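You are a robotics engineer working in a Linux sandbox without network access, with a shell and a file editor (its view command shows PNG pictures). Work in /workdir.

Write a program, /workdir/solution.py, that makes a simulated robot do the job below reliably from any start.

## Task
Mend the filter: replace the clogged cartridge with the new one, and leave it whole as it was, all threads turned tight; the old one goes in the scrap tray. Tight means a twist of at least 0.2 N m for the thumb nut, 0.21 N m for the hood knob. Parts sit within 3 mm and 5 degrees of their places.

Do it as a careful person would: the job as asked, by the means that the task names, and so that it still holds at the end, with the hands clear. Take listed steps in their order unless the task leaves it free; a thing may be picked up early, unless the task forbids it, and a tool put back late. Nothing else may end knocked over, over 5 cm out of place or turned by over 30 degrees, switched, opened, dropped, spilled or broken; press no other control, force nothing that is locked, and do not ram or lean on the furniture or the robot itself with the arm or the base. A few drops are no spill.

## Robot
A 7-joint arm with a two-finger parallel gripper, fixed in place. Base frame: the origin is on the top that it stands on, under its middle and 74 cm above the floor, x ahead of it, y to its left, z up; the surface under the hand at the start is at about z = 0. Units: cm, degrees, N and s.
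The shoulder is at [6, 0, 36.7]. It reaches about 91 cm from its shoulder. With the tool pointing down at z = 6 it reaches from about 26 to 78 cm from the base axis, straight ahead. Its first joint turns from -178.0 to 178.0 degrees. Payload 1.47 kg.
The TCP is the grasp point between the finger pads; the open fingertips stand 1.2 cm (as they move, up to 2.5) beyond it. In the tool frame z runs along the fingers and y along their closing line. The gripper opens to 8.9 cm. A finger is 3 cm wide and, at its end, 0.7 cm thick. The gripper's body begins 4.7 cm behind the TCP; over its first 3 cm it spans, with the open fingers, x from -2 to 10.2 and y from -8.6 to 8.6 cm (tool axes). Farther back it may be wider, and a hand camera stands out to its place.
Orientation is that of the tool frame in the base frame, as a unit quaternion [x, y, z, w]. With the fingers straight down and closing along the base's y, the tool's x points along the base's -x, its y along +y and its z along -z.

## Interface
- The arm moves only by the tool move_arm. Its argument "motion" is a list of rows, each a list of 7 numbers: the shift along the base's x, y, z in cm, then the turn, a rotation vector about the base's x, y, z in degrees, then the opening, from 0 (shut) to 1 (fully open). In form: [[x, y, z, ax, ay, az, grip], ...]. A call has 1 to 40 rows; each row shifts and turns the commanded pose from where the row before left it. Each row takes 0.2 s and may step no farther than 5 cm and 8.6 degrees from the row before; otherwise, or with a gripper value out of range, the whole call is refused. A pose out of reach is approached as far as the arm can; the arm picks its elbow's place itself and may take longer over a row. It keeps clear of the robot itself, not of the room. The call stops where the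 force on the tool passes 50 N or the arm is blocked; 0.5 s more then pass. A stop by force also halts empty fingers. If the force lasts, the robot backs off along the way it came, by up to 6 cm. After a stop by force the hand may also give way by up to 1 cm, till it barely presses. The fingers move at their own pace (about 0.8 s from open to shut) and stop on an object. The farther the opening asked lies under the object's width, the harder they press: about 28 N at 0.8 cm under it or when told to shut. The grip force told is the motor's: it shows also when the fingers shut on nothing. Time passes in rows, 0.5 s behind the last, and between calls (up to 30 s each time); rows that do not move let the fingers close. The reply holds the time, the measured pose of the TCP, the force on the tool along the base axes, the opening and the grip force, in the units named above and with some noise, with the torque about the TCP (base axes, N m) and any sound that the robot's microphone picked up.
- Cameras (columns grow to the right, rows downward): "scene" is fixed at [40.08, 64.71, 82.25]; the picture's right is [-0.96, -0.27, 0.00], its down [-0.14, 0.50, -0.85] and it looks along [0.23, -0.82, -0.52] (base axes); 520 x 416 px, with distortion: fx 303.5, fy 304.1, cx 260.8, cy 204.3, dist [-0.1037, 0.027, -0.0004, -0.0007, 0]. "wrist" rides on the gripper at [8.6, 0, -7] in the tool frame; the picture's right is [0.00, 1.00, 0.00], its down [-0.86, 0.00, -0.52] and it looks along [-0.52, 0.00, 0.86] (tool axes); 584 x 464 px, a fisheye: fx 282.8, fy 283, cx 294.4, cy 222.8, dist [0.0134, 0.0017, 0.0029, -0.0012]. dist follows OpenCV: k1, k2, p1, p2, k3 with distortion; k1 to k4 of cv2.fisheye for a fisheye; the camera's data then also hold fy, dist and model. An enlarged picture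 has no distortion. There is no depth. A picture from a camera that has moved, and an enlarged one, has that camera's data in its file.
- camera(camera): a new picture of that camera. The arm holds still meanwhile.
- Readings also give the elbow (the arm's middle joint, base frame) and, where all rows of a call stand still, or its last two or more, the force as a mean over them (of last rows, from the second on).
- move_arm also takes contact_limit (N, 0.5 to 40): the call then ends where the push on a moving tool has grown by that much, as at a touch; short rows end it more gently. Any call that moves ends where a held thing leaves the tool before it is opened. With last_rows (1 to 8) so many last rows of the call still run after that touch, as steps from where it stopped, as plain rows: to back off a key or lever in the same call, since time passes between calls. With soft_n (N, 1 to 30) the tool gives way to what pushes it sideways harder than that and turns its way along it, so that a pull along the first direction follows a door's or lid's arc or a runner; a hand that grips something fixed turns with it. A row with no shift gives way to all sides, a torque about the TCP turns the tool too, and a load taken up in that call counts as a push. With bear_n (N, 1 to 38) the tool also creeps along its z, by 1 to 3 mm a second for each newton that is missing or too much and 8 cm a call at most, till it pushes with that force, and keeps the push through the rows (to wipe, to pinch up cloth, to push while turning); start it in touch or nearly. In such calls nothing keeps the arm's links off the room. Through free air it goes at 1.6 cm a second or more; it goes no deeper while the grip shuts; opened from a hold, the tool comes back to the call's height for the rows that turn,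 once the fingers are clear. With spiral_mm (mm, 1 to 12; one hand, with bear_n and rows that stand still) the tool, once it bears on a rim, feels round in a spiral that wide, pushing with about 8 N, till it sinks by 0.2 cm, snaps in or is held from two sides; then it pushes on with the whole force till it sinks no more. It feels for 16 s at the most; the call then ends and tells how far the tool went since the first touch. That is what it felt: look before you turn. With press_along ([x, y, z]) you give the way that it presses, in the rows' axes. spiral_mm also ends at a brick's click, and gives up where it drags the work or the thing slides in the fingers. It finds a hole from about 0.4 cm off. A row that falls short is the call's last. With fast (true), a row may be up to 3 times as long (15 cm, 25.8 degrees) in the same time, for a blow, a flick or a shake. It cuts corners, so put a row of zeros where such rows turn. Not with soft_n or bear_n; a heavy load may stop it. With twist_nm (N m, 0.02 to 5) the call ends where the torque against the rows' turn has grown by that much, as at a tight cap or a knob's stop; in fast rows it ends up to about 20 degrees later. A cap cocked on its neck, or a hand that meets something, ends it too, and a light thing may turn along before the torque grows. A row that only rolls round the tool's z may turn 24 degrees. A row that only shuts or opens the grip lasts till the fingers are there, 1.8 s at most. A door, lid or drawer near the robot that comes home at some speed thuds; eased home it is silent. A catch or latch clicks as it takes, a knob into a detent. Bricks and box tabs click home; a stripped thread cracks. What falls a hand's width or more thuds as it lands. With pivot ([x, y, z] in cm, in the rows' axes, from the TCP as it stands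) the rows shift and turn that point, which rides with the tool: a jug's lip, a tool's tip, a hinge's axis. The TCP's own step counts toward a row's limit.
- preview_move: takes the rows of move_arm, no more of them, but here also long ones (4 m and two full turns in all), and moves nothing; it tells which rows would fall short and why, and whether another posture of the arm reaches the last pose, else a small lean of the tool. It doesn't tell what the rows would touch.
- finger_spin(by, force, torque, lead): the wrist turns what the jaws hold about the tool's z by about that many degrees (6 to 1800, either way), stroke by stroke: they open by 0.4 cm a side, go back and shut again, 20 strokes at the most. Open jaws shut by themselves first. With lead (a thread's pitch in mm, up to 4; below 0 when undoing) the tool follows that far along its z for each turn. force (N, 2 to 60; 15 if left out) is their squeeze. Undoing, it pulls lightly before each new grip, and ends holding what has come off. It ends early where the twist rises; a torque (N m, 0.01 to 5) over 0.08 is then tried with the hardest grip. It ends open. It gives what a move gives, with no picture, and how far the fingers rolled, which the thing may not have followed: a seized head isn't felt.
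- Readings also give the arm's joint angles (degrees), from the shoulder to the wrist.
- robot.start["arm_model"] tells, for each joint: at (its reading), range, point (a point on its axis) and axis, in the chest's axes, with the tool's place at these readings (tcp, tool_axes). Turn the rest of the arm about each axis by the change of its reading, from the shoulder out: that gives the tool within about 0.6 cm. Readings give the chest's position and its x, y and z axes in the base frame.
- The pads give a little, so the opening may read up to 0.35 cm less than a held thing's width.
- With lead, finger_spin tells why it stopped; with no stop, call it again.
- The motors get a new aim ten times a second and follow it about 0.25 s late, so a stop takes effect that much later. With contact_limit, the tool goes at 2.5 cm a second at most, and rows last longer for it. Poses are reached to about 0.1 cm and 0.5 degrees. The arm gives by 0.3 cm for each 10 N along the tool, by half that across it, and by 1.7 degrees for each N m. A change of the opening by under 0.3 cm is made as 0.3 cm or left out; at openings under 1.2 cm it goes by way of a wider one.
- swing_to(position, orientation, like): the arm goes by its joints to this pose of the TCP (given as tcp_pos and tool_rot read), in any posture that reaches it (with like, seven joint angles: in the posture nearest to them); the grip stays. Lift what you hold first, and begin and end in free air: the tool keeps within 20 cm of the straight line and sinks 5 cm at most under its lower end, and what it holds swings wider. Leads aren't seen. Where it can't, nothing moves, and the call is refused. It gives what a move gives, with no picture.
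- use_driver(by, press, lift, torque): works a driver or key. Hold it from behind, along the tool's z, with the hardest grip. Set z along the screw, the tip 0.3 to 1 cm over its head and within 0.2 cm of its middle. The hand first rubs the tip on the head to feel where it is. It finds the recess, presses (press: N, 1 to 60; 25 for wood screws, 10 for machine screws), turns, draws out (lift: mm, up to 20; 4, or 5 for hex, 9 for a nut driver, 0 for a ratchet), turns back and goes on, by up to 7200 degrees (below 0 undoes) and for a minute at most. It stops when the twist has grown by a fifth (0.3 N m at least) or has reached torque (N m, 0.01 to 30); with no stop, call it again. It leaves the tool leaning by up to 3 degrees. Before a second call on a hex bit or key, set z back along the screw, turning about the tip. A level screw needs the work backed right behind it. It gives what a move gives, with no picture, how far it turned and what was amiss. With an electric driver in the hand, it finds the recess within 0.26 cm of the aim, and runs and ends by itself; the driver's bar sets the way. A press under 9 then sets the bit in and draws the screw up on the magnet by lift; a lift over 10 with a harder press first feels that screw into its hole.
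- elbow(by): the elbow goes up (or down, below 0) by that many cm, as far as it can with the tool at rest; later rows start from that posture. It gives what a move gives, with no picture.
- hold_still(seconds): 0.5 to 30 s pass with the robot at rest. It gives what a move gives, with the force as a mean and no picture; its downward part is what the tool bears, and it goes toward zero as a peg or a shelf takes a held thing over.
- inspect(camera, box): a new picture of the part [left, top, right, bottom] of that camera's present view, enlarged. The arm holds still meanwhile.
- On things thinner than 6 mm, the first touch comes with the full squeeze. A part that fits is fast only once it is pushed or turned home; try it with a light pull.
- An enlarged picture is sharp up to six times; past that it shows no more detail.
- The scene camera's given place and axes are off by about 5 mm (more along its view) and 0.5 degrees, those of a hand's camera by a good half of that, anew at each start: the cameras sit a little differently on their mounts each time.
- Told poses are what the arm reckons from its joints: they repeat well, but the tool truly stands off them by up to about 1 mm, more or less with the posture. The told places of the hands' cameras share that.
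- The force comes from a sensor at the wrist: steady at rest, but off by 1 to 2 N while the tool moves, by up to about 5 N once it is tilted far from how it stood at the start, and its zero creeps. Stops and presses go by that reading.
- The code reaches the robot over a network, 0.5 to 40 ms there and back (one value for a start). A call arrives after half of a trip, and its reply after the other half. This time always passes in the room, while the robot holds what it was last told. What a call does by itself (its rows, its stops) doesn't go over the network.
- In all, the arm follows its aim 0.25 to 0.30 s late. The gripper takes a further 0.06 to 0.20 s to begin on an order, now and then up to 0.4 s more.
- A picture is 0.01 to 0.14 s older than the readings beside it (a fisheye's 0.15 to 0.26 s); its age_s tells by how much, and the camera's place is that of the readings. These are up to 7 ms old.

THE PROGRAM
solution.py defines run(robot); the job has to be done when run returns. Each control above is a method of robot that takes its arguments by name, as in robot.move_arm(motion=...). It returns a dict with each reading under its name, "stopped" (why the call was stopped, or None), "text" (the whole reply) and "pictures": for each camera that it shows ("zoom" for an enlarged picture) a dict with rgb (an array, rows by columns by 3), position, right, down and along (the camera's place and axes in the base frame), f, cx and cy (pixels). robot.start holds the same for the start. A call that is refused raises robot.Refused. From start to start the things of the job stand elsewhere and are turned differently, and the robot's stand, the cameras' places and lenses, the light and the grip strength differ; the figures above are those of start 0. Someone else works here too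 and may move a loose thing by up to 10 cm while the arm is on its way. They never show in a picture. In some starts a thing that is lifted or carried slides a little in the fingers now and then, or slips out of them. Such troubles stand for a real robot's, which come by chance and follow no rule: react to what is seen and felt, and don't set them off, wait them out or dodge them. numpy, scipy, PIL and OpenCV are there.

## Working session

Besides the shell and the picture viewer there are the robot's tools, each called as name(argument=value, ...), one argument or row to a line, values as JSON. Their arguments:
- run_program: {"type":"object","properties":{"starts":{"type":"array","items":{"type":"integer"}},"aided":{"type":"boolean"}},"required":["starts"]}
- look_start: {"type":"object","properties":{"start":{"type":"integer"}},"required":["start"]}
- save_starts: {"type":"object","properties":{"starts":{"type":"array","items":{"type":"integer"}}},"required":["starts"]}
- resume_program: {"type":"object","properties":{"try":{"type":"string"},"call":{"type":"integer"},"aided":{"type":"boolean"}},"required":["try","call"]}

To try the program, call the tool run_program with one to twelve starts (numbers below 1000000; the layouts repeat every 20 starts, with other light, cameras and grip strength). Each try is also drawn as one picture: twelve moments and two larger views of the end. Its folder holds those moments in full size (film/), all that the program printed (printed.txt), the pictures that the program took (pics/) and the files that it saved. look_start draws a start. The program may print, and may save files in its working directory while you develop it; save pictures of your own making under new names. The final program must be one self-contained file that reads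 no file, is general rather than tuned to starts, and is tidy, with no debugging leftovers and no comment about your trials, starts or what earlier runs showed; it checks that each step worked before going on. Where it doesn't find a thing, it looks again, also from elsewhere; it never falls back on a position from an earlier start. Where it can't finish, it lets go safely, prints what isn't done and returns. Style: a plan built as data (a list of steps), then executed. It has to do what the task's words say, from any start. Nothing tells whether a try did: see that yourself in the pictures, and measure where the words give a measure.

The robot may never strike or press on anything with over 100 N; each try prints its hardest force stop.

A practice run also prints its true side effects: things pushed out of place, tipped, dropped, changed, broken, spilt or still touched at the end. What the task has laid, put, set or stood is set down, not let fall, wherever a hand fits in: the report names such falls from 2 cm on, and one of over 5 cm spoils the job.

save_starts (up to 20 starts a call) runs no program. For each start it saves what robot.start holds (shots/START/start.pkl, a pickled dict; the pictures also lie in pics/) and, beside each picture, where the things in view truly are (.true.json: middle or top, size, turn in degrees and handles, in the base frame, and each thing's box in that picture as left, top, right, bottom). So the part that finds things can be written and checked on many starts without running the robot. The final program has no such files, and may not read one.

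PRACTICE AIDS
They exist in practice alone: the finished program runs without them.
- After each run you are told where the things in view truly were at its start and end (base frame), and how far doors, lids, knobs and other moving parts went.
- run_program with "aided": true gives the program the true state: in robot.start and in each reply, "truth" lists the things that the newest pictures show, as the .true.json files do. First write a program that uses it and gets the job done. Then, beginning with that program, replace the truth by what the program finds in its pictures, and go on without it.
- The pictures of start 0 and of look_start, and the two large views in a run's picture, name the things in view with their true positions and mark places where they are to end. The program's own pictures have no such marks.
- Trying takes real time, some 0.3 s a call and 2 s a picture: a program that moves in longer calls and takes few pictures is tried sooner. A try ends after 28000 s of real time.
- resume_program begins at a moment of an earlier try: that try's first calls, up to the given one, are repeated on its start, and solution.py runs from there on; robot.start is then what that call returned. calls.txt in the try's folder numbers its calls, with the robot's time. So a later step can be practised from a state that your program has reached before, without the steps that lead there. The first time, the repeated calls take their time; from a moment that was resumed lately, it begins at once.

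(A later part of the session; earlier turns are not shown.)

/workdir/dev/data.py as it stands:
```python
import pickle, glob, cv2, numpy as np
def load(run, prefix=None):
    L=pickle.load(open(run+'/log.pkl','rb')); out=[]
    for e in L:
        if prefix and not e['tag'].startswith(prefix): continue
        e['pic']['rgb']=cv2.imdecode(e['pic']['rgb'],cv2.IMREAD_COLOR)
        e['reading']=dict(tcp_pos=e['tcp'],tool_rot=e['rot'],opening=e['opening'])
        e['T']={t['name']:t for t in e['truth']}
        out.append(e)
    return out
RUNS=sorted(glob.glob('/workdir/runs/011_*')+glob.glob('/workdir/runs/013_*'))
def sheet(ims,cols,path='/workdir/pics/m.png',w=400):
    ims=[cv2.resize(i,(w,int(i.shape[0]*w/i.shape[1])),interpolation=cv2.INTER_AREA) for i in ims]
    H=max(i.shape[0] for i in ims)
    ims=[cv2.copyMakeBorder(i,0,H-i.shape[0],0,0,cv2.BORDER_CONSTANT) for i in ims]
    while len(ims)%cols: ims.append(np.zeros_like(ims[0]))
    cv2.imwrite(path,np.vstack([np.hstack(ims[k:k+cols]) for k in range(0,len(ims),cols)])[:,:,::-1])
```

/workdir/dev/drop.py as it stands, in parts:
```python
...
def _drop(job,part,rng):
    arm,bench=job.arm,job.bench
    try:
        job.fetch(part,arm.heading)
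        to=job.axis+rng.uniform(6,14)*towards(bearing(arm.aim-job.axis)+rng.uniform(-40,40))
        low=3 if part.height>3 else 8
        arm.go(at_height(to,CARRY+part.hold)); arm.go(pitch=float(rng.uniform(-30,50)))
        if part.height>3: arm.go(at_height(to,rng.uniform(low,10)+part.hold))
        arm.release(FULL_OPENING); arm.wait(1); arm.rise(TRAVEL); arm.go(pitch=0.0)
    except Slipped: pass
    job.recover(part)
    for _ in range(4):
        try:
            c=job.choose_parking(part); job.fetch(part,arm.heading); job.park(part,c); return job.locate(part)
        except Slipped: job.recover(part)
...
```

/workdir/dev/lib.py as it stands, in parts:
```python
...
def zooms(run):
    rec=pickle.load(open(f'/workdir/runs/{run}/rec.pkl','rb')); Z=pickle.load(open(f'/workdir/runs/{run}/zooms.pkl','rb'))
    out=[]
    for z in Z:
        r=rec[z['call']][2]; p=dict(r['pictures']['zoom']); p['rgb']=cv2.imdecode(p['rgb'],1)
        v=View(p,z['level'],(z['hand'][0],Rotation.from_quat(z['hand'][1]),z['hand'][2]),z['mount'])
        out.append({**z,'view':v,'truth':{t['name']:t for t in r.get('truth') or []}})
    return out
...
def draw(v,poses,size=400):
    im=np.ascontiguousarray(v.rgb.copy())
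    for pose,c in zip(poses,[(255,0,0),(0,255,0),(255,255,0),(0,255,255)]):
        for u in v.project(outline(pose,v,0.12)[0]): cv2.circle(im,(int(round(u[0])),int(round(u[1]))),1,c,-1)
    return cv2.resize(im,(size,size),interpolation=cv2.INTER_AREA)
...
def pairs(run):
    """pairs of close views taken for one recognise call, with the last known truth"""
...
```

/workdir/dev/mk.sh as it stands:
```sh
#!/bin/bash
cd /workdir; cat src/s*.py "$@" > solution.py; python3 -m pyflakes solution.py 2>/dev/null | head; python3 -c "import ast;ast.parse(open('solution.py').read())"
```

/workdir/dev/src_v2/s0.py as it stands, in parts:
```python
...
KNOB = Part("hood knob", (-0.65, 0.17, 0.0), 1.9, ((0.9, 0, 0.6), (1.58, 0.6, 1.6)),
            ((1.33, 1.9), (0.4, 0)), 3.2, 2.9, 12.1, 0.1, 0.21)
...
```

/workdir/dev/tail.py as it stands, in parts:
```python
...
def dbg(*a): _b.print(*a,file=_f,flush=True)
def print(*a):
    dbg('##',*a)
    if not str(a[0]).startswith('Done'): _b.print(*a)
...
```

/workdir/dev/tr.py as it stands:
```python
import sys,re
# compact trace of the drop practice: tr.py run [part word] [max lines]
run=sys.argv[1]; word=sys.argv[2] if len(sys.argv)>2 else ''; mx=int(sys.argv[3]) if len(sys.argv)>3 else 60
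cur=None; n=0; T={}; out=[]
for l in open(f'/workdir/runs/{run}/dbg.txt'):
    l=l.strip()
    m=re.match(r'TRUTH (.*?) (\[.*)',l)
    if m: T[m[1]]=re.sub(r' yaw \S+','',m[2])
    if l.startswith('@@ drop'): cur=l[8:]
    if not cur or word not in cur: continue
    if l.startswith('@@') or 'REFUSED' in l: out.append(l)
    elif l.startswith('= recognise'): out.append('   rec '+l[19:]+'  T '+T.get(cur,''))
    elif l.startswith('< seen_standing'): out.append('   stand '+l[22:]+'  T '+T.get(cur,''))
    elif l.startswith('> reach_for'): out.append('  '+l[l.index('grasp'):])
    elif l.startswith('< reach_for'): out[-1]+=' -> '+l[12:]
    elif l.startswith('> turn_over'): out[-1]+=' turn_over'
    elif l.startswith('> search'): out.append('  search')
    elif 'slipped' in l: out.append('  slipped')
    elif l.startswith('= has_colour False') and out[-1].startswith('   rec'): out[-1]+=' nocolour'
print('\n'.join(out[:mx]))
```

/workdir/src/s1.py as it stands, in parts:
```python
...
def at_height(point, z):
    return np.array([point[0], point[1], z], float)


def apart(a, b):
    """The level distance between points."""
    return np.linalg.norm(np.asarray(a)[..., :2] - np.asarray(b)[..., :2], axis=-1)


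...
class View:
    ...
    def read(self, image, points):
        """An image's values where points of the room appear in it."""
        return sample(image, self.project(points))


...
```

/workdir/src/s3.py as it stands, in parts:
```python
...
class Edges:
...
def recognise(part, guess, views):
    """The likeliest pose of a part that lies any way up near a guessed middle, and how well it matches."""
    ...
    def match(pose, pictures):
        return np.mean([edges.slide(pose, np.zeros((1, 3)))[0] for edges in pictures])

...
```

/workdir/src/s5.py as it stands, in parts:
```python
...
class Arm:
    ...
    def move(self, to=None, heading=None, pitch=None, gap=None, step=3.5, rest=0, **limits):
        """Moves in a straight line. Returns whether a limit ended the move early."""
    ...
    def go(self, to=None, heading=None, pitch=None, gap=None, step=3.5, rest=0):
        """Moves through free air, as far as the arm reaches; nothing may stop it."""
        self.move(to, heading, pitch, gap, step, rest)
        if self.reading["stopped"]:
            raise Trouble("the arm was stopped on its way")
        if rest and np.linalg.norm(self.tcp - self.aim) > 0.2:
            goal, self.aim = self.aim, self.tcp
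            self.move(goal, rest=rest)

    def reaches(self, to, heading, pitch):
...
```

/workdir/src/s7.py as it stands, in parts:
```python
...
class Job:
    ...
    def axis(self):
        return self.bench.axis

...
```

```bash
cd /workdir; cat > dev/a8.py <<'E'
import re,glob,sys,numpy as np
P=lambda s: np.array([float(x) for x in re.findall(r'-?\d+\.?\d*(?:e-?\d+)?',s)])
rows=[];rows2=[]
for d in sorted(glob.glob(f'/workdir/runs/{sys.argv[1]}_start*')):
    L=[l.strip() for l in open(d+'/dbg.txt')]
    import pickle
    ax=[z['axis'] for z in pickle.load(open(d+'/zooms.pkl','rb')) if z['axis'] is not None][0][:2]
    line=d[-7:]+' axis '+str(ax.round(2))
    for i,l in enumerate(L):
        if l.startswith('> lower_onto_rod'):
            mv=[]
            for m in L[i:]:
                if m.startswith('. ') and '[' in m: mv.append(P(m[m.index('['):m.index(']')]))
                if m.startswith('TRUTH') and l.split()[-2] in m: T=P(m[m.index('['):m.index(']')])
                if m.startswith('< lower_onto'): off=P(m[16:]); break
            rows.append(np.r_[mv[-2][:2]-ax-off[:2],mv[-1][:2]-ax-off[:2]])
            line+=' | %s %s'%(l.split()[-2][:4],(T[:2]-mv[0][:2]).round(2))
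    print(line)
rows=np.array(rows); 
for k in (0,2): print(np.percentile(np.hypot(*rows[:,k:k+2].T),[25,50,75,90,100]).round(2))
E
python3 dev/a8.py 029
```

```text
start20 axis [ 45.96 -12.07] | cart [-0.03 -0.01] | disc [0.05 0.01] | nut [ 0.04 -0.04] | hood [ 0.05 -0.01] | knob [ 0.   -0.15]
start21 axis [56.04 -7.07] | cart [-0.08  0.12] | disc [-0.08  0.1 ] | nut [0.03 0.  ] | hood [-0.04  0.01] | knob [0.04 0.03]
start22 axis [40.91  3.  ] | cart [0.11 0.01] | disc [-0.02 -0.02] | nut [ 0.02 -0.01] | hood [0.07 0.01] | knob [-0.05  0.01]
start23 axis [ 41.01 -16.96] | cart [-0.06 -0.06] | disc [-0.07 -0.03] | nut [-0.05 -0.14] | hood [-0.12 -0.05] | knob [ 0.04 -0.08]
start24 axis [ 43.22 -33.19] | cart [-0.13 -0.04] | disc [-0.11  0.02] | nut [-0.04 -0.1 ] | hood [-0.06 -0.08] | knob [-0.02  0.05]
start25 axis [ 45.99 -12.05] | cart [-0.07 -0.02] | disc [-0.07  0.  ] | nut [-0.01 -0.15] | hood [-0.02  0.  ] | knob [-0.06 -0.02]
start26 axis [ 46.   -17.03] | cart [-0.12  0.08] | disc [-0.05  0.02] | nut [ 0.02 -0.02] | hood [0.01 0.04] | knob [ 0.02 -0.1 ]
start27 axis [ 50.96 -11.95] | cart [0.01 0.06] | disc [-0.04 -0.05] | nut [0.   0.01] | hood [ 0.05 -0.07] | knob [0.05 0.05]
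start28 axis [50.9  -7.01] | cart [ 0.09 -0.07] | disc [ 0.11 -0.06] | nut [0.   0.11] | hood [0.01 0.03] | knob [-0.01  0.02]
start29 axis [ 46.12 -11.99] | cart [-0.14 -0.01] | disc [-0.14 -0.02] | nut [-0.08 -0.09] | hood [-0.24 -0.1 ] | knob [-0.08 -0.19]
start30 axis [ 45.92 -17.05] | cart [0.05 0.03] | disc [-0.03 -0.02] | nut [-0.01 -0.03] | hood [0.05 0.04] | knob [-0.01 -0.01]
start31 axis [ 46.02 -16.95] | cart [-0.02  0.03] | disc [-0.05 -0.01] | nut [ 0.05 -0.06] | hood [ 0.04 -0.06] | knob [0.04 0.02]
[0.04 0.06 0.11 0.14 0.17]
[0.04 0.06 0.09 0.13 0.17]
```

```bash
cd /workdir; grep -B16 '\. 448 ' runs/029_start20/dbg.txt | cut -c1-150; grep -B14 '> lower_onto_rod hood knob' runs/029_start29/dbg.txt | cut -c1-150;  grep -A9 '> lower_onto_rod hood knob' runs/029_start29/dbg.txt | cut -c1-150; grep -B12 -A9 '> lower_onto_rod thumb' runs/029_start25/dbg.txt | cut -c1-150
```

```text
          . 440 t690 [47.86, -1.78, 21.02] h-52 p0.1 F [0.6, 0.2, 0.2] Tz -0.01 o 5.19 0.1 
          . 441 t696 [47.8, -1.78, 8.94] h-52 p0.1 F [0.8, 0.2, 0.0] Tz 0.01 o 5.19 0.1 contact_limit=6 
          . 442 t697 [47.81, -1.77, 8.98] h-52 p0.1 F [0.8, 0.0, 0.1] Tz 0.01 o 5.19 0.2 
          . 443 t698 [47.81, -1.77, 8.98] h-52 p0.1 F [0.7, 0.0, 0.0] Tz 0.01 o 5.19 0.2 
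        . 444 inspect
      < close_view .
      = fit_shifted (d knob@[47.74 -1.69  0.  ] lean 0/0, 0.90, 120)
      = fit_shifted (d knob@[47.67 -1.55  1.9 ] lean 180/0, 0.56, 146)
      = has_colour True
    < seen_standing d knob@[47.74 -1.69  0.  ] lean 0/0
  < locate d knob@[47.74 -1.69  0.  ] lean 0/0
  > reach_for hood knob grasp [47.7 -1.7  2.9] h-52 w3.2 p0 turn0
    . 445 t700 [47.81, -1.78, 8.97] h-52 p0.1 F [0.8, 0.2, -0.1] Tz 0.0 o 4.41 0.1 
    . 446 t703 [47.82, -1.75, 2.95] h-52 p0.1 F [0.9, 0.1, -0.2] Tz -0.01 o 4.41 0.0 contact_limit=5 
    . 447 t704 [47.82, -1.75, 2.96] h-52 p0.1 F [0.9, 0.1, -0.1] Tz 0.0 o 3.09 19.1 
  < reach_for True
  . 448 t705 [47.78, -1.75, 17.1] h-52 p0.1 F [0.6, 0.4, -0.2] Tz 0.0 o 3.09 18.4 
          . 484 t732 [48.22, -1.64, 9.05] h28 p-0.0 F [0.8, -0.4, 0.4] Tz -0.04 o 5.16 0.0 
        . 485 inspect
      < close_view .
      = fit_shifted (d knob@[48.06 -1.62  0.  ] lean 0/0, 0.80, 120)
      = fit_shifted (d knob@[47.93 -1.69  1.9 ] lean 180/0, 0.63, 146)
      = has_colour True
    < seen_standing d knob@[48.06 -1.62  0.  ] lean 0/0
  < locate d knob@[48.06 -1.62  0.  ] lean 0/0
  > reach_for hood knob grasp [48.1 -1.6  2.9] h28 w3.2 p0 turn0
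    . 486 t734 [48.22, -1.63, 9.05] h28 p-0.0 F [0.7, -0.2, 0.4] Tz -0.04 o 4.35 0.0 
    . 487 t736 [48.2, -1.64, 3.04] h28 p-0.0 F [0.6, -0.5, 0.5] Tz -0.04 o 4.35 0.1 contact_limit=5 
    . 488 t737 [48.18, -1.65, 3.02] h28 p-0.0 F [0.4, -0.1, 0.4] Tz -0.04 o 3.19 18.4 
  < reach_for True
  . 489 t739 [48.16, -1.63, 17.11] h28 p-0.1 F [0.6, -0.1, -0.3] Tz -0.03 o 3.19 18.4 
> lower_onto_rod hood knob 75.43
> lower_onto_rod hood knob 75.43
  . 490 t741 [46.28, -12.01, 17.12] h75 p0.0 F [0.6, -0.1, 0.0] Tz -0.02 o 3.19 18.4 
  > in_hand hood knob
    . 491 inspect
       TRUTH hood knob [46.2, -12.2, 15.1] yaw 11.0 tilt 1
    . 492 t742 [46.28, -12.02, 17.11] h75 p0.0 F [0.7, 0.0, -0.1] Tz -0.03 o 3.19 18.4 
    = fit_shifted (d knob@[ 46.29 -12.01  14.21] lean 0/173, 0.58, 120)
    = fit_shifted (d knob@[ 46.28 -12.04  14.11] lean 2/-111, 0.65, 120)
  < in_hand ([ 0.01 -0.    2.83], 0.00)
  . 493 t743 [46.28, -12.02, 17.12] h75 p0.0 F [0.9, 0.0, -0.1] Tz -0.02 o 3.19 17.8 
      < close_view .
      = fit_shifted (mb nut@[ 38.29 -21.37   0.  ] lean 0/0, 0.84, 88)
      = fit_shifted (mb nut@[ 38.03 -21.29   1.4 ] lean 180/0, 0.52, 131)
      = has_colour True
    < seen_standing mb nut@[ 38.29 -21.37   0.  ] lean 0/0
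  < locate mb nut@[ 38.29 -21.37   0.  ] lean 0/0
  > reach_for thumb nut grasp [ 38.3 -21.4   2.8] h-19 w2.6 p0 turn0
    . 328 t522 [38.27, -21.31, 8.42] h-19 p-0.0 F [-0.6, -0.2, -0.5] Tz 0.0 o 3.75 0.0 
    . 329 t525 [38.28, -21.4, 2.76] h-19 p-0.0 F [-0.4, 0.1, -0.8] Tz 0.0 o 3.75 0.1 contact_limit=5 
    . 330 t527 [38.29, -21.42, 2.76] h-19 p0.1 F [-0.7, 0.3, -0.3] Tz 0.0 o 2.52 16.7 
  < reach_for True
  . 331 t529 [38.21, -21.35, 16.88] h-19 p0.1 F [-0.6, 0.1, -0.9] Tz 0.0 o 2.52 16.8 
> lower_onto_rod thumb nut 75.31
  . 332 t532 [45.91, -11.95, 16.84] h75 p-0.1 F [-0.7, -0.2, -1.0] Tz 0.0 o 2.52 16.6 
  > in_hand thumb nut
    . 333 inspect
       TRUTH thumb nut [45.9, -12.1, 14.8] yaw -59.0 tilt 0
    . 334 t533 [45.9, -11.96, 16.84] h75 p-0.1 F [-0.8, -0.1, -0.8] Tz 0.0 o 2.52 16.2 
    = fit_shifted (mb nut@[ 45.91 -11.95  14.19] lean 0/38, 0.71, 88)
    = fit_shifted (mb nut@[ 45.85 -12.15  14.01] lean 0/-90, 0.84, 88)
  < in_hand ([0.01 0.01 2.66], 0.00)
  . 335 t534 [45.92, -11.97, 16.7] h75 p-0.1 F [-0.1, -0.1, -1.0] Tz 0.0 o 2.52 16.6 
```

```bash
cd /workdir; cat > dev/a9.py <<'E'
import re,glob,sys,numpy as np,pickle
P=lambda s: np.array([float(x) for x in re.findall(r'-?\d+\.?\d*(?:e-?\d+)?',s)])
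rows={}
for d in sorted(glob.glob(f'/workdir/runs/{sys.argv[1]}_start*')):
    L=[l.strip() for l in open(d+'/dbg.txt')]
    ax=[z['axis'] for z in pickle.load(open(d+'/zooms.pkl','rb')) if z['axis'] is not None][0][:2]
    R0=pickle.load(open(d+'/rec.pkl','rb'))[0][2]['truth']; F=np.array([t for t in R0 if t['name']=='hood knob'][0]['centre'][:2])
    for i,l in enumerate(L):
        if l.startswith('> lower_onto_rod') and 'filter hood' not in l:
            h=np.radians(float(l.split()[-1])); a=np.array([np.cos(h),np.sin(h)]); f=[]; T=None
            for m in L[i:]:
                if m.startswith('= fit_shifted'): f.append((P(m[m.index('['):m.index(']')]),float(m.split(',')[-2])))
                if m.startswith('TRUTH') and l.split()[-2] in m: T=P(m[m.index('['):m.index(']')])
                if m.startswith('< in_hand'): break
            if len(f)==2: rows.setdefault(l.split()[-2],[]).append('%+.2f/%+.2f(%+.2f)'%((T[:2]+ax-F-f[0][0][:2])@a,(f[1][0]-f[0][0])[:2]@a,f[1][1]-f[0][1]))
for k,v in rows.items(): print(k,' '.join(v))
E
python3 dev/a9.py 029
```

```text
cartridge -0.02/-0.11(+0.16) -0.07/-0.08(+0.04) +0.02/-0.01(+0.08) -0.04/-0.01(-0.03) -0.00/-0.38(+0.06) -0.09/-0.15(-0.03) -0.12/-0.13(+0.06) -0.07/-0.12(+0.13) +0.01/-0.04(+0.01) -0.03/-0.04(+0.01) -0.01/-0.07(+0.04) -0.02/-0.08(+0.04)
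disc +0.05/-0.48(-0.04) -0.06/-0.15(+0.22) -0.11/-0.21(+0.14) -0.05/-0.16(+0.11) +0.00/-0.09(+0.16) -0.09/-0.37(-0.10) -0.05/-0.32(+0.05) -0.09/-0.13(+0.17) +0.03/-0.05(+0.01) -0.01/-0.09(+0.19) -0.09/-0.53(+0.03) -0.04/-0.45(+0.04)
nut -0.10/-0.09(-0.01) -0.07/+0.03(+0.02) -0.01/+0.39(+0.08) -0.12/+0.01(+0.02) -0.02/+0.11(-0.03) -0.20/-0.21(+0.13) -0.06/+0.43(+0.09) +0.05/-0.27(+0.06) +0.08/-0.30(+0.02) -0.07/-0.18(+0.12) -0.11/-0.06(+0.12) +0.01/+0.04(-0.03)
knob -0.22/-0.18(+0.08) -0.03/-0.28(+0.04) +0.03/+0.50(+0.11) -0.02/+0.11(-0.02) +0.12/+0.17(-0.01) -0.09/-0.11(+0.16) -0.12/+0.12(-0.04) +0.10/+0.10(-0.03) +0.00/-0.12(+0.01) -0.17/-0.03(+0.07) -0.08/-0.05(+0.05) +0.10/+0.12(+0.00)
```

```bash
cd /workdir; python3 - <<'E'
def sub(f,a,b):
    s=open(f).read(); assert s.count(a)==1,(f,a,s.count(a)); open(f,'w').write(s.replace(a,b))
sub('src/s5.py','''        if rest and np.linalg.norm(self.tcp - self.aim) > 0.2:
            goal, self.aim = self.aim, self.tcp
            self.move(goal, rest=rest)
''','''        for tolerance in (0.06, 0.1) if rest else ():
            if np.linalg.norm(self.tcp - self.aim) > tolerance:
                goal, self.aim = self.aim, self.tcp
                self.move(goal, rest=rest)
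''')
sub('src/s5.py','''        """Moves through free air, as far as the arm reaches; nothing may stop it."""''','''        """Moves through free air, where nothing may stop the arm. After rows of rest it makes up what it missed by."""''')
E
for d in runs/029*; do echo $d $(grep 'TRUTH new cart' $d/dbg.txt | head -3 | sed 's/.*cartridge//; s/yaw.*//' | tr -d '\n'); done; sed -n '/slipped/,/Done/p' runs/029_start31/dbg.txt | grep -E 'slipped|TRUTH (thumb|filter hood)|recognise|reach_for|turn_over|right_way|fit_vents' | sed 's/^ *//' | cut -c1-140 | head -60
```

```text
runs/029_start20 [56.0, -16.3, 2.8] [45.9, -12.1, 16.8] [45.9, -12.0, 5.8]
runs/029_start21 [54.3, 10.8, 2.8] [56.0, -6.9, 16.9] [56.0, -6.9, 5.8]
runs/029_start22 [38.6, 13.4, 2.8] [41.0, 3.0, 16.8] [41.0, 3.1, 5.8]
runs/029_start23 [46.7, -7.8, 2.8] [40.9, -17.0, 16.9] [41.0, -17.1, 5.8]
runs/029_start24 [37.4, -43.1, 2.8] [43.1, -33.2, 16.8] [43.1, -33.2, 5.8]
runs/029_start25 [60.2, -17.0, 2.8] [45.9, -12.2, 16.8] [46.0, -12.1, 5.8]
runs/029_start26 [64.0, -16.3, 2.8] [46.0, -16.9, 16.8] [46.0, -17.0, 5.8]
runs/029_start27 [52.0, 7.3, 2.8] [50.9, -12.0, 16.9] [50.9, -12.0, 5.8]
runs/029_start28 [41.9, 5.5, 2.8] [50.9, -7.1, 16.8] [51.0, -7.0, 5.8]
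runs/029_start29 [55.8, -9.0, 2.8] [45.9, -11.9, 16.8] [46.0, -11.9, 5.8]
runs/029_start30 [59.3, -21.5, 2.8] [46.0, -17.0, 16.8] [46.1, -17.0, 5.8]
runs/029_start31 [63.8, -21.0, 2.8] [45.9, -17.0, 16.8] [45.9, -17.0, 5.8]
## The thumb nut slipped out of the fingers; looking for it.
TRUTH thumb nut [42.1, -5.5, 0.7] yaw -70.0 tilt 0
= recognise (mb nut@[42.08 -5.47 -0.08] lean 2/122, 0.77)
> right_way_round mb nut@[42.08 -5.47 -0.08] lean 2/122
< right_way_round mb nut@[42.08 -5.47 -0.08] lean 2/122
## The filter hood slipped out of the fingers; looking for it.
TRUTH filter hood [50.5, -22.7, 5.2] yaw -174.0 tilt 47
= recognise (r hood@[ 52.63 -25.19   2.2 ] lean 48/131, 0.71)
> right_way_round r hood@[ 52.63 -25.19   2.2 ] lean 48/131
= fit_vents (r hood@[ 52.69 -25.28   2.2 ] lean 48/131, -4.39)
< right_way_round r hood@[ 52.63 -25.19   2.2 ] lean 48/131
= recognise (r hood@[ 52.7  -25.23   2.3 ] lean 48/131, 0.66)
> right_way_round r hood@[ 52.7  -25.23   2.3 ] lean 48/131
= fit_vents (r hood@[ 52.73 -25.31   2.26] lean 48/131, -4.34)
< right_way_round r hood@[ 52.7  -25.23   2.3 ] lean 48/131
> reach_for filter hood grasp [ 50.5 -22.7   6.5] h-49 w5.8 p-0 turn0
< reach_for True
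> turn_over r hood@[ 52.7  -25.23   2.3 ] lean 48/131 grasp [ 50.5 -22.7   6.5] h-49 w5.8 p-0 turn0
TRUTH filter hood [46.1, -16.9, 28.8] yaw -173.0 tilt 47
TRUTH filter hood [57.7, -14.2, 2.9] yaw -164.0 tilt 90
= fit_vents None
= recognise (r hood@[ 59.04 -18.55   3.12] lean 91/106, 0.75)
> right_way_round r hood@[ 59.04 -18.55   3.12] lean 91/106
= fit_vents None
= fit_vents (r hood@[ 58.94 -18.48   3.23] lean 91/106, 0.73)
< right_way_round r hood@[ 59.04 -18.55   3.12] lean 91/106
> reach_for filter hood grasp [ 57.6 -13.3   3.9] h106 w5.8 p-21 turn91
< reach_for True
> turn_over r hood@[ 59.04 -18.55   3.12] lean 91/106 grasp [ 57.6 -13.3   3.9] h106 w5.8 p-21 turn91
TRUTH filter hood [45.8, -17.4, 28.7] yaw 140.0 tilt 69
TRUTH filter hood [58.1, -15.8, 4.6] yaw -29.0 tilt 0
= fit_vents (r hood@[ 58.09 -15.79   0.  ] lean 0/0, 0.82)
> reach_for filter hood grasp [ 58.1 -15.8   8.5] h-65 w5.8 p0 turn0
< reach_for True
TRUTH filter hood [46.0, -17.0, 18.7] yaw -29.0 tilt 0
= fit_vents (r hood@[ 46.   -16.94  14.12] lean 0/0, 0.68)
TRUTH filter hood [46.0, -17.0, 7.6] yaw -29.0 tilt 0
= fit_vents (r hood@[ 46.02 -16.95   2.98] lean 0/0, 0.72)
```

```bash
cd /workdir; python3 - <<'E'
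s=open('dev/drop.py').read()
s=s.replace("arm.go(pitch=float(rng.uniform(-30,50)))","arm.go(pitch=float(np.clip(rng.normal(0,18),-30,45)))")
s=s.replace("to=job.axis+rng.uniform(6,14)","to=job.axis+rng.uniform(3,13)")
s=s.replace("if part.height>3: arm.go(at_height(to,rng.uniform(low,10)+part.hold))","if part.height>3 and apart(to,job.axis)>9: arm.go(at_height(to,rng.uniform(6,14)+part.hold))")
open('dev/drop.py','w').write(s)
E
dev/mk.sh dev/tail.py dev/drop.py
```

```text
(no output)
```

run_program(
  starts=[32,33,34,35,36,37,38,39],
  aided=true,
)

```text
start 32: the program ran to its end; ended at 2753 s after 1494 calls; force stops 1, the hardest at 50 N; side effects: none; picture: runs/030_start32/film.png
truly, at the start (base frame, cm): new cartridge middle [75.4, 11.6, 2.8], turned 16.0 degrees; filter hood middle [56.0, -2.0, 7.6], turned 180.0 degrees; hood knob middle [56.0, -2.0, 13.1], turned 180.0 degrees; scrap top [39.5, -0.5, 0.4], turned 180.0 degrees; scrap tray middle [39.5, -0.5, 1.5], turned 180.0 degrees
truly, at the end (base frame, cm): new cartridge middle [84.9, 27.4, 2.0], turned 171.0 degrees; clamp disc middle [37.6, -10.7, 0.7], turned 30.0 degrees; filter hood middle [62.8, 6.1, 4.6], turned -158.0 degrees; thumb nut middle [63.9, -13.6, 0.7], turned 74.0 degrees; hood knob middle [67.9, 0.8, 1.6], turned 12.0 degrees; clogged cartridge middle [56.0, -1.9, 5.8], turned -173.0 degrees; scrap top [39.5, -0.5, 0.4], turned 180.0 degrees; scrap tray middle [39.5, -0.5, 1.5], turned 180.0 degrees
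FAILED thumb nut the thumb nut was not found
FAILED clamp disc the arm was stopped on its way
FAILED hood knob the arm was stopped on its way
FAILED new cartridge the new cartridge was not found

start 33: the program ran to its end; ended at 4081 s after 2230 calls; force stops 0; side effects: none; picture: runs/030_start33/film.png
truly, at the start (base frame, cm): new cartridge middle [62.4, -5.4, 2.8], turned 96.0 degrees; filter hood middle [51.0, 3.0, 7.6], turned 180.0 degrees; hood knob middle [51.0, 3.0, 13.1], turned 180.0 degrees; scrap top [34.5, 4.5, 0.4], turned 180.0 degrees; scrap tray middle [34.5, 4.5, 1.5], turned 180.0 degrees; leaflet middle [25.2, -23.7, 13.3], turned -177.0 degrees
truly, at the end (base frame, cm): new cartridge middle [59.2, -3.8, 2.8], turned 171.0 degrees; clamp disc middle [46.8, 10.7, 0.7], turned 173.0 degrees; filter hood middle [56.2, 12.1, 4.6], turned -178.0 degrees; thumb nut middle [42.3, 3.7, 1.3], turned -131.0 degrees; hood knob middle [61.2, 23.5, 1.0], turned -153.0 degrees; clogged cartridge middle [51.0, 3.0, 5.8], turned -155.0 degrees; scrap top [34.4, 4.5, 0.4], turned -179.0 degrees; scrap tray middle [34.4, 4.5, 1.5], turned -179.0 degrees
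FAILED thumb nut the thumb nut could not be picked up upright
FAILED clamp disc the clamp disc could not be picked up upright
FAILED hood knob the hood knob was not found

start 34: the program ran to its end; ended at 3084 s after 1752 calls; force stops 1, the hardest at 50 N; side effects: mf knob on the floor; picture: runs/030_start34/film.png
truly, at the start (base frame, cm): new cartridge middle [56.1, -15.2, 2.8], turned -157.0 degrees; filter hood middle [46.0, -7.0, 7.6], turned 180.0 degrees; hood knob middle [46.0, -7.0, 13.1], turned 180.0 degrees; scrap top [29.5, -5.5, 0.4], turned 180.0 degrees; scrap tray middle [29.5, -5.5, 1.5], turned 180.0 degrees
truly, at the end (base frame, cm): new cartridge middle [49.7, -22.4, 1.9], turned -158.0 degrees; clamp disc middle [59.0, -22.6, 0.7], turned 132.0 degrees; filter hood middle [46.1, 3.5, 4.6], turned -170.0 degrees; thumb nut middle [38.2, -16.2, 0.7], turned 165.0 degrees; clogged cartridge middle [46.0, -7.0, 5.8], turned -179.0 degrees; scrap top [29.5, -5.5, 0.4], turned 180.0 degrees; scrap tray middle [29.5, -5.5, 1.5], turned 180.0 degrees
FAILED clamp disc the arm was stopped on its way
FAILED hood knob the hood knob was not found
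FAILED new cartridge the new cartridge could not be picked up upright

start 35: the program ran to its end; ended at 1711 s after 979 calls; force stops 0; side effects: mf cartridge is still touched; picture: runs/030_start35/film.png
truly, at the start (base frame, cm): new cartridge middle [69.3, 15.8, 2.8], turned 120.0 degrees; filter hood middle [56.0, -2.0, 7.6], turned -180.0 degrees; hood knob middle [56.0, -2.0, 13.1], turned -180.0 degrees; scrap top [39.5, -0.5, 0.4], turned -180.0 degrees; leaflet middle [32.7, -21.7, 13.3], turned 176.0 degrees; scrap tray middle [39.5, -0.5, 1.5], turned -180.0 degrees
truly, at the end (base frame, cm): new cartridge middle [55.4, 23.3, 5.2], turned -76.0 degrees; filter hood middle [66.4, -0.1, 4.6], turned 180.0 degrees; thumb nut middle [48.4, 11.0, 0.7], turned -121.0 degrees; hood knob middle [59.4, 7.0, 1.6], turned -105.0 degrees; scrap top [38.8, -0.2, 0.4], turned -174.0 degrees; scrap tray middle [38.8, -0.2, 1.5], turned -174.0 degrees
FAILED hood knob the hood knob was not found
FAILED new cartridge the arm was stopped on its way
Stopped: the arm was stopped on its way. Not done: drops
The hand could not be taken clear.

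start 36: the program ran to its end; ended at 3607 s after 2036 calls; force stops 1, the hardest at 50 N; side effects: none; picture: runs/030_start36/film.png
truly, at the start (base frame, cm): new cartridge middle [49.2, -17.9, 2.8], turned 161.0 degrees; filter hood middle [46.0, -7.0, 7.6], turned -180.0 degrees; hood knob middle [46.0, -7.0, 13.1], turned -180.0 degrees; scrap top [29.5, -5.5, 0.4], turned -180.0 degrees; leaflet middle [18.7, -36.3, 13.3], turned 164.0 degrees; scrap tray middle [29.5, -5.5, 1.5], turned -180.0 degrees
truly, at the end (base frame, cm): 
FAILED thumb nut the thumb nut was not found
FAILED hood knob the hood knob was not found

start 37: the program ran to its end; ended at 3595 s after 2022 calls; force stops 0; side effects: none; picture: runs/030_start37/film.png
truly, at the start (base frame, cm): new cartridge middle [41.9, -16.3, 2.8], turned 125.0 degrees; filter hood middle [51.0, -7.0, 7.6], turned 180.0 degrees; hood knob middle [51.0, -7.0, 13.1], turned 180.0 degrees; scrap top [34.5, -5.5, 0.4], turned 180.0 degrees; leaflet middle [32.7, -42.1, 13.3], turned 173.0 degrees; scrap tray middle [34.5, -5.5, 1.5], turned 180.0 degrees
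truly, at the end (base frame, cm): new cartridge middle [50.9, 3.4, 2.8], turned 153.0 degrees; clamp disc middle [56.4, -16.2, 0.7], turned 54.0 degrees; filter hood middle [63.6, -2.4, 4.6], turned -36.0 degrees; thumb nut middle [75.6, -18.1, 0.7], turned -73.0 degrees; hood knob middle [58.2, 2.4, 1.6], turned -146.0 degrees; clogged cartridge middle [51.0, -7.0, 5.8], turned -179.0 degrees; scrap top [34.5, -5.5, 0.4], turned 180.0 degrees; scrap tray middle [34.5, -5.5, 1.5], turned 180.0 degrees
FAILED thumb nut the thumb nut was not found
FAILED hood knob the hood knob was not found

start 38: the program ran to its end; ended at 11956 s after 6414 calls; force stops 1, the hardest at 58 N; side effects: mf scrap was pushed out of place; mf cartridge is still touched; mf scrap is still touched; picture: runs/030_start38/film.png
truly, at the start (base frame, cm): new cartridge middle [68.8, -24.4, 2.8], turned -30.0 degrees; filter hood middle [56.0, -17.0, 7.6], turned 180.0 degrees; hood knob middle [56.0, -17.0, 13.1], turned 180.0 degrees; scrap top [39.5, -15.5, 0.4], turned 180.0 degrees; leaflet middle [20.3, -33.4, 13.3], turned 180.0 degrees; scrap tray middle [39.5, -15.5, 1.5], turned 180.0 degrees
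truly, at the end (base frame, cm): new cartridge middle [65.3, -24.4, 19.5], turned -81.0 degrees; clamp disc middle [73.9, -22.2, 0.7], turned 128.0 degrees; filter hood middle [67.5, -12.7, 4.6], turned -178.0 degrees; thumb nut middle [50.7, -7.9, 0.7], turned -25.0 degrees; hood knob middle [56.7, 5.3, 1.6], turned 155.0 degrees; clogged cartridge middle [56.0, -17.0, 5.8], turned -179.0 degrees; scrap top [57.9, -26.9, 18.8], turned 99.0 degrees; scrap tray middle [57.9, -26.9, 19.9], turned 99.0 degrees
FAILED clamp disc the arm was stopped on its way
FAILED hood knob the hood knob was not found
  ^^^^^^^^
    yield from _iterencode_dict(o, _current_indent_level)
    yield from chunks
    yield from chunks
    yield from chunks
    yield buf + _floatstr(value)
                ~~~~~~~~~^^^^^^^
RecursionError: maximum recursion depth exceeded

start 39: the program ran to its end; ended at 2937 s after 1774 calls; force stops 0; side effects: mf knob on the floor; picture: runs/030_start39/film.png
truly, at the start (base frame, cm): new cartridge middle [65.1, -0.1, 2.8], turned 126.0 degrees; filter hood middle [46.0, -17.0, 7.6], turned 180.0 degrees; hood knob middle [46.0, -17.0, 13.1], turned 180.0 degrees; scrap top [29.5, -15.5, 0.4], turned 180.0 degrees
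truly, at the end (base frame, cm): new cartridge middle [44.1, -6.7, 2.8], turned 25.0 degrees; clamp disc middle [50.1, -21.7, 1.1], turned -180.0 degrees; filter hood middle [55.2, -11.8, 4.6], turned 134.0 degrees; thumb nut middle [28.3, -6.2, 0.7], turned -73.0 degrees; hood knob middle [73.2, 68.1, -72.4], turned -102.0 degrees; clogged cartridge middle [45.9, -17.0, 5.8], turned -178.0 degrees; scrap top [29.5, -15.5, 0.4], turned 180.0 degrees; scrap tray middle [29.5, -15.5, 1.5], turned 180.0 degrees
FAILED thumb nut the thumb nut was not found
FAILED clamp disc the clamp disc could not be picked up upright
FAILED hood knob the hood knob was not found
```

```bash
cd /workdir; cat > dev/fl.py <<'E'
import sys,re,glob
for d in sorted(glob.glob(f'/workdir/runs/{sys.argv[1]}_start*')):
    T={}; out=[]
    for l in open(d+'/dbg.txt'):
        l=l.strip()
        m=re.match(r'TRUTH (.*?) (\[.*)',l)
        if m: T[m[1]]=re.sub(r' yaw \S+','',m[2])
        if l.startswith('@@ drop'): cur=l[8:]; first=None; n=0; turns=0; moves=0; last=''; bad=0
        if l.startswith('> recover') and out is not None: pass
        if l.startswith('= colour_spots') and 'cur' in dir() and first is None: first=T.get(cur)
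        if l.startswith('> turn_over'): turns+=1
        if l.startswith('< reach_for False') and 'cur' in dir(): bad+=1
        if l.startswith('. ') and 'stopped' in l: last=l
        if l.startswith('@@ ok') or l.startswith('@@ FAILED'):
            print(d[-2:],l[3:].replace(' the '+cur,'')[:52].ljust(52),'first',first,'| last',T.get(cur),'| turns',turns,'bad',bad)
            if 'stopped' in l: print('       ',last[:150])
    del cur
E
python3 dev/fl.py 030
```

```text
32 FAILED thumb nut was not found                       first [63.9, -13.6, 0.7] tilt 180 | last [63.9, -13.6, 0.7] tilt 180 | turns 0 bad 0
32 FAILED clamp disc the arm was stopped on its way     first [37.4, -10.8, 0.7] tilt 180 | last [56.2, -2.2, 27.7] tilt 148 | turns 1 bad 0
        . 782 t1369 [70.94, -4.76, 21.58] h60 p66.5 F [-0.4, 0.4, -0.4] Tz -0.07 o 3.95 17.6 stopped in row 10: the arm was blocked (forearm on
32 FAILED hood knob the arm was stopped on its way      first [70.8, -17.7, 1.0] tilt 180 | last [67.9, 0.8, 1.6] tilt 90 | turns 1 bad 0
        . 1007 t1834 [54.24, -15.31, 2.84] h-86 p0.2 F [2.5, 1.2, 0.5] Tz -0.01 o 5.25 0.4 stopped in row 2: the force on the tool passed its
32 FAILED new cartridge was not found                   first [84.9, 27.4, 2.0] tilt 90 | last [84.9, 27.4, 2.0] tilt 90 | turns 0 bad 0
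32 ok filter hood 100                                   first [53.9, 10.2, 4.6] tilt 0 | last [62.8, 6.1, 4.6] tilt 0 | turns 0 bad 0
33 FAILED thumb nut could not be picked up upright      first [42.1, 3.5, 1.3] tilt 90 | last [42.3, 3.7, 1.3] tilt 90 | turns 0 bad 12
33 FAILED clamp disc could not be picked up upright     first [73.3, 12.1, 0.7] tilt 180 | last [51.3, 3.1, 27.5] tilt 147 | turns 12 bad 0
33 FAILED hood knob was not found                       first [34.7, 13.9, 1.0] tilt 180 | last [56.5, 14.9, 1.6] tilt 90 | turns 1 bad 0
33 ok new cartridge 322                                 first [57.7, 4.8, 2.8] tilt 180 | last [59.2, -3.8, 2.8] tilt 180 | turns 0 bad 0
33 ok filter hood 229                                   first [57.8, 35.4, 2.9] tilt 90 | last [56.2, 12.1, 4.6] tilt 0 | turns 1 bad 0
34 ok thumb nut 525                                     first [40.9, -2.0, 0.7] tilt 180 | last [38.2, -16.2, 0.7] tilt 0 | turns 4 bad 0
34 FAILED clamp disc the arm was stopped on its way     first [57.7, -10.9, 0.7] tilt 180 | last [59.0, -22.6, 0.7] tilt 180 | turns 3 bad 2
        . 870 t1521 [59.75, -23.33, 8.52] h-51 p-8.5 F [-0.5, -0.6, 0.4] Tz 0.0 o 5.18 0.0 stopped in row 3: the force on the tool passed its
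34 FAILED hood knob was not found                       first [649.5, 196.6, -72.4] tilt 90 | last [649.5, 196.6, -72.4] tilt 90 | turns 0 bad 0
34 FAILED new cartridge could not be picked up upright  first [49.7, -22.4, 1.9] tilt 90 | last [49.7, -22.4, 1.9] tilt 90 | turns 0 bad 12
34 ok filter hood 232                                   first [57.3, -9.6, 2.9] tilt 90 | last [46.1, 3.5, 4.6] tilt 0 | turns 1 bad 0
35 ok thumb nut 118                                     first [56.3, 6.1, 0.7] tilt 0 | last [48.4, 11.0, 0.7] tilt 0 | turns 0 bad 0
35 ok clamp disc 118                                    first [61.6, -9.5, 0.7] tilt 0 | last [68.6, -12.6, 0.7] tilt 0 | turns 0 bad 0
35 FAILED hood knob was not found                       first [47.1, 6.1, 1.0] tilt 180 | last [61.2, 8.5, 1.6] tilt 90 | turns 1 bad 0
35 FAILED new cartridge the arm was stopped on its way  first [74.7, 9.4, 2.0] tilt 90 | last [55.6, -1.6, 28.9] tilt 110 | turns 2 bad 0
        . 977 t1710 [55.83, 22.28, 5.89] h86 p70.3 F [0.0, 0.4, 0.2] Tz 0.08 o 3.92 17.0 stopped in row 2: the arm was blocked (hand on som
36 FAILED thumb nut was not found                       first [50.5, -0.7, 0.7] tilt 180 | last [45.9, -7.4, 28.2] tilt 180 | turns 2 bad 0
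36 ok clamp disc 134                                    first [39.9, -17.5, 0.7] tilt 0 | last [39.9, -17.5, 0.7] tilt 0 | turns 0 bad 0
36 FAILED hood knob was not found                       first [46.1, 4.9, 1.0] tilt 0 | last [46.1, 4.9, 1.0] tilt 0 | turns 1 bad 0
36 ok new cartridge 303                                 first [49.2, -17.9, 2.8] tilt 0 | last [49.2, -17.9, 2.8] tilt 0 | turns 2 bad 1
36 ok filter hood 337                                   first [58.0, -7.1, 4.6] tilt 0 | last [58.0, -7.1, 4.6] tilt 0 | turns 1 bad 0
37 FAILED thumb nut was not found                       first [75.6, -18.1, 0.7] tilt 180 | last [75.6, -18.1, 0.7] tilt 180 | turns 0 bad 0
37 ok clamp disc 913                                    first [52.2, 2.7, 1.3] tilt 134 | last [56.4, -16.2, 0.7] tilt 0 | turns 7 bad 0
37 FAILED hood knob was not found                       first [48.4, 11.6, 1.0] tilt 180 | last [58.2, 2.4, 1.6] tilt 90 | turns 1 bad 0
37 ok new cartridge 109                                 first [47.5, -20.4, 2.8] tilt 0 | last [50.9, 3.4, 2.8] tilt 0 | turns 0 bad 0
37 ok filter hood 538                                   first [59.2, -9.9, 2.9] tilt 90 | last [63.6, -2.4, 4.6] tilt 0 | turns 3 bad 0
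38 ok thumb nut 167                                     first [48.4, -15.3, 0.7] tilt 0 | last [50.7, -7.8, 0.7] tilt 0 | turns 0 bad 0
38 FAILED clamp disc the arm was stopped on its way     first [62.7, -7.1, 0.7] tilt 180 | last [73.9, -22.2, 1.4] tilt 125 | turns 2 bad 0
        . 765 t1355 [38.27, -59.34, 32.23] h-79 p1.3 F [-0.2, 0.7, 0.0] Tz 0.03 o 4.37 0.0 stopped in row 10: the force on the tool passed it out of reach, ap
38 FAILED hood knob was not found                       first [54.4, -6.2, 1.0] tilt 180 | last [56.7, 5.3, 1.6] tilt 90 | turns 1 bad 0
39 FAILED thumb nut was not found                       first [28.3, -6.2, 0.7] tilt 180 | last [28.3, -6.2, 0.7] tilt 180 | turns 0 bad 0
39 FAILED clamp disc could not be picked up upright     first [50.1, -21.7, 1.1] tilt 158 | last [50.1, -21.7, 1.1] tilt 158 | turns 0 bad 12
39 FAILED hood knob was not found                       first [73.2, 68.1, -72.4] tilt 90 | last [73.2, 68.1, -72.4] tilt 90 | turns 0 bad 0
39 ok new cartridge 168                                 first [51.0, 11.5, 2.0] tilt 90 | last [44.1, -6.7, 2.8] tilt 0 | turns 1 bad 0
39 ok filter hood 176                                   first [46.8, -16.5, 8.2] tilt 18 | last [55.2, -11.8, 4.6] tilt 0 | turns 1 bad 0
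```

```bash
cd /workdir; python3 dev/tr.py 030_start35 knob 30; python3 dev/tr.py 030_start37 knob 22;  python3 dev/tr.py 030_start32 nut 14; python3 dev/tr.py 030_start37 nut 10; python3 dev/tr.py 030_start39 nut 10
```

```text
@@ drop hood knob
   stand @[56.04 10.34  0.  ] lean 0/0  T [56.1, 10.3, 1.0] tilt 0
  grasp [56.  10.3  2.9] h0 w3.2 p0 turn0 -> True
  slipped
  search
   rec @[47.07  6.24  1.88] lean 180/0, 0.75)  T [47.1, 6.1, 1.0] tilt 180
   rec @[47.09  6.25  1.82] lean 179/-113, 0.74)  T [47.1, 6.1, 1.0] tilt 180
  grasp [47.3  6.5  2.7] h48 w3.2 p-9 turn79 -> True turn_over
   rec @[61.12  8.03  0.21] lean 20/71, 0.33)  T [61.2, 8.5, 1.6] tilt 90
  search
   rec @[61.1   8.04  0.14] lean 17/74, 0.33)  T [61.2, 8.5, 1.6] tilt 90
   rec @[ 57.1  -10.38   2.8 ] lean 88/-179, 0.24)  T [61.2, 8.5, 1.6] tilt 90
   rec @[ 68.8  -24.72   8.32] lean 81/178, 0.18)  T [61.2, 8.5, 1.6] tilt 90
   rec @[61.08  7.93  0.24] lean 23/72, 0.33)  T [61.2, 8.5, 1.6] tilt 90
   rec @[67.74 15.09  0.76] lean 25/-42, 0.23)  T [61.2, 8.5, 1.6] tilt 90
   rec @[54.75 -9.72  0.83] lean 101/-4, 0.09)  T [61.2, 8.5, 1.6] tilt 90
   rec @[61.05  8.03  0.16] lean 19/67, 0.34)  T [61.2, 8.5, 1.6] tilt 90
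   rec @[65.19 15.96  0.21] lean 61/-12, 0.20)  T [61.2, 8.5, 1.6] tilt 90
   rec @[54.89 -9.88  0.36] lean 90/-5, 0.08)  T [61.2, 8.5, 1.6] tilt 90
   rec @[ 53.55 -12.67  -4.79] lean 95/-2, 0.24)  T [61.2, 8.5, 1.6] tilt 90
   rec @[55.05 -9.36  0.79] lean 100/1, 0.31)  T [61.2, 8.5, 1.6] tilt 90
   rec @[ 54.6 -15.6   2.4] lean 76/1, 0.23)  T [61.2, 8.5, 1.6] tilt 90
   rec @[61.08  7.99  0.17] lean 21/71, 0.37)  T [61.2, 8.5, 1.6] tilt 90
   rec @[61.02  7.96  0.2 ] lean 23/67, 0.36)  T [61.2, 8.5, 1.6] tilt 90
   rec @[61.12  8.04  0.19] lean 18/73, 0.36)  T [61.2, 8.5, 1.6] tilt 90
   rec @[68.5  13.81  1.96] lean 19/73, 0.17)  T [61.2, 8.5, 1.6] tilt 90
   rec @[54.99 -8.72  1.41] lean 89/6, 0.07)  T [61.2, 8.5, 1.6] tilt 90
   rec @[ 57.   -10.84   2.36] lean 79/177, 0.20)  T [61.2, 8.5, 1.6] tilt 90
   rec @[ 55.03 -10.39  -1.31] lean 87/1, 0.22)  T [61.2, 8.5, 1.6] tilt 90
   rec @[61.06  7.91  0.28] lean 25/72, 0.33)  T [61.2, 8.5, 1.6] tilt 90
@@ drop hood knob
   stand @[50.76  5.51  0.  ] lean 0/0  T [50.8, 5.5, 1.0] tilt 0
  grasp [50.8  5.5  2.9] h-4 w3.2 p0 turn0 -> True
  slipped
  search
   rec @[48.4  11.55  1.82] lean 180/0, 0.74)  T [48.4, 11.6, 1.0] tilt 180
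   rec @[48.4  11.56  1.85] lean 180/0, 0.73)  T [48.4, 11.6, 1.0] tilt 180
  grasp [48.6 11.9  2.8] h63 w3.2 p-10 turn80 -> True turn_over
   rec @[58.1   1.79  0.27] lean 20/69, 0.39)  T [58.2, 2.4, 1.6] tilt 90
   rec @[58.05  1.82  0.23] lean 18/61, 0.36)  T [58.2, 2.4, 1.6] tilt 90
  search
   rec @[57.64  2.16  0.05] lean 21/8, 0.30)  T [58.2, 2.4, 1.6] tilt 90
   rec @[ 51.01 -16.59  -0.91] lean 65/180, 0.19)  T [58.2, 2.4, 1.6] tilt 90
   rec @[ 52.18 -17.87   1.81] lean 73/180, 0.37)  T [58.2, 2.4, 1.6] tilt 90
   rec @[ 50.83 -18.09  -1.61] lean 68/180, 0.18)  T [58.2, 2.4, 1.6] tilt 90
   rec @[57.89  1.79  0.13] lean 22/60, 0.34)  T [58.2, 2.4, 1.6] tilt 90
   rec @[ 49.95 -17.96   1.8 ] lean 94/4, 0.26)  T [58.2, 2.4, 1.6] tilt 90
   rec @[ 51.86 -21.99   0.53] lean 78/-180, 0.25)  T [58.2, 2.4, 1.6] tilt 90
   rec @[58.08  1.79  0.24] lean 19/67, 0.33)  T [58.2, 2.4, 1.6] tilt 90
   rec @[31.1  -2.37  2.25] lean 95/85, 0.53)  T [58.2, 2.4, 1.6] tilt 90 nocolour nocolour
   rec @[41.73 -6.72 -3.17] lean 65/-0, 0.29)  T [58.2, 2.4, 1.6] tilt 90
   rec @[ 50.22 -19.19   1.01] lean 80/-4, 0.17)  T [58.2, 2.4, 1.6] tilt 90
@@ drop thumb nut
   stand @[67.46 -5.97  0.  ] lean 0/0  T [67.4, -6.0, 0.7] tilt 0
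  grasp [67.5 -6.   2.8] h-15 w2.6 p0 turn0 -> True
  slipped
  search
   rec @[ 63.87 -13.56  -0.53] lean 2/148, 0.67)  T [63.9, -13.6, 0.7] tilt 180
   rec @[ 63.88 -13.56  -0.49] lean 2/132, 0.67)  T [63.9, -13.6, 0.7] tilt 180
   rec @[ 63.9  -13.58  -0.43] lean 2/130, 0.68)  T [63.9, -13.6, 0.7] tilt 180
   rec @[ 63.91 -13.53  -0.47] lean 2/167, 0.67)  T [63.9, -13.6, 0.7] tilt 180
   rec @[ 63.89 -13.56  -0.46] lean 2/117, 0.65)  T [63.9, -13.6, 0.7] tilt 180
   rec @[ 63.88 -13.55  -0.49] lean 2/133, 0.71)  T [63.9, -13.6, 0.7] tilt 180
   rec @[58.74 -9.94  2.01] lean 59/180, 0.34)  T [63.9, -13.6, 0.7] tilt 180
   rec @[59.98 -6.97 12.11] lean 108/-13, 0.30)  T [63.9, -13.6, 0.7] tilt 180
   rec @[ 63.89 -13.69  -0.38] lean 6/101, 0.66)  T [63.9, -13.6, 0.7] tilt 180
@@ drop thumb nut
   stand @[ 59.58 -17.47   0.  ] lean 0/0  T [59.6, -17.4, 0.7] tilt 0
  grasp [ 59.6 -17.5   2.8] h-16 w2.6 p0 turn0 -> True
  slipped
  search
   rec @[ 75.63 -18.18  -0.44] lean 3/175, 0.68)  T [75.6, -18.1, 0.7] tilt 180
   rec @[ 75.6  -18.14  -0.44] lean 3/-165, 0.80)  T [75.6, -18.1, 0.7] tilt 180
   rec @[ 75.61 -18.16  -0.43] lean 3/-178, 0.77)  T [75.6, -18.1, 0.7] tilt 180
   rec @[ 74.24 -17.76  -0.37] lean 88/143, 0.15)  T [75.6, -18.1, 0.7] tilt 180
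   rec @[ 75.64 -18.06  -0.34] lean 5/-127, 0.73)  T [75.6, -18.1, 0.7] tilt 180
@@ drop thumb nut
   stand @[41.06 -7.85  0.  ] lean 0/0  T [40.9, -7.9, 0.7] tilt 0
  grasp [41.1 -7.8  2.8] h-11 w2.6 p0 turn0 -> True
  slipped
  search
   rec @[28.39 -6.22 -0.41] lean 0/0, 0.97)  T [28.3, -6.2, 0.7] tilt 180
   rec @[28.45 -6.16 -0.41] lean 2/-137, 0.96)  T [28.3, -6.2, 0.7] tilt 180
   rec @[28.45 -6.17 -0.35] lean 2/-129, 0.97)  T [28.3, -6.2, 0.7] tilt 180
   rec @[29.66 -6.26  0.84] lean 97/-2, 0.31)  T [28.3, -6.2, 0.7] tilt 180
   rec @[28.43 -6.2  -0.45] lean 0/0, 0.97)  T [28.3, -6.2, 0.7] tilt 180 nocolour
```

```bash
cd /workdir; cat dev/data.py | grep -n "def sheet" -A10; cat > dev/b1.py <<'E'
exec(open('dev/lib.py').read())
ims=[]
for run in ('030_start35','030_start37','030_start33'):
    c=[p for p in pairs(run) if p[0] is KNOB and p[3] and p[3]['tilt']==90 and np.linalg.norm(np.array(p[3]['centre'])-p[1])<3]
    part,guess,V,T,tone=c[0]
    pose,m=recognise(part,guess,V); print(run,guess.round(1),T['centre'],T['yaw'],pose.middle.round(2),pose.axis.round(2),m)
    ims+=[draw(v,[pose],400) for v in V]
cv2.imwrite('pics/b1.png',np.vstack([np.hstack(ims[0::2]),np.hstack(ims[1::2])])[...,::-1])
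E
python3 dev/b1.py
```

```text
12:def sheet(ims,cols,path='/workdir/pics/m.png',w=400):
13-    ims=[cv2.resize(i,(w,int(i.shape[0]*w/i.shape[1])),interpolation=cv2.INTER_AREA) for i in ims]
14-    H=max(i.shape[0] for i in ims)
15-    ims=[cv2.copyMakeBorder(i,0,H-i.shape[0],0,0,cv2.BORDER_CONSTANT) for i in ims]
16-    while len(ims)%cols: ims.append(np.zeros_like(ims[0]))
17-    cv2.imwrite(path,np.vstack([np.hstack(ims[k:k+cols]) for k in range(0,len(ims),cols)])[:,:,::-1])
030_start35 [61.   8.3  1. ] [61.2, 8.5, 1.6] 38.0 [61.22  8.33  1.1 ] [0.11 0.32 0.94] 0.32521012432399465
030_start37 [57.7  2.2  1. ] [58.2, 2.4, 1.6] -146.0 [58.22  2.1   1.16] [0.13 0.33 0.94] 0.38523156588349616
030_start33 [56.7 14.6  1. ] [56.5, 14.9, 1.6] 46.0 [56.38 14.62  1.06] [0.57 0.18 0.8 ] 0.2838237123838146
```

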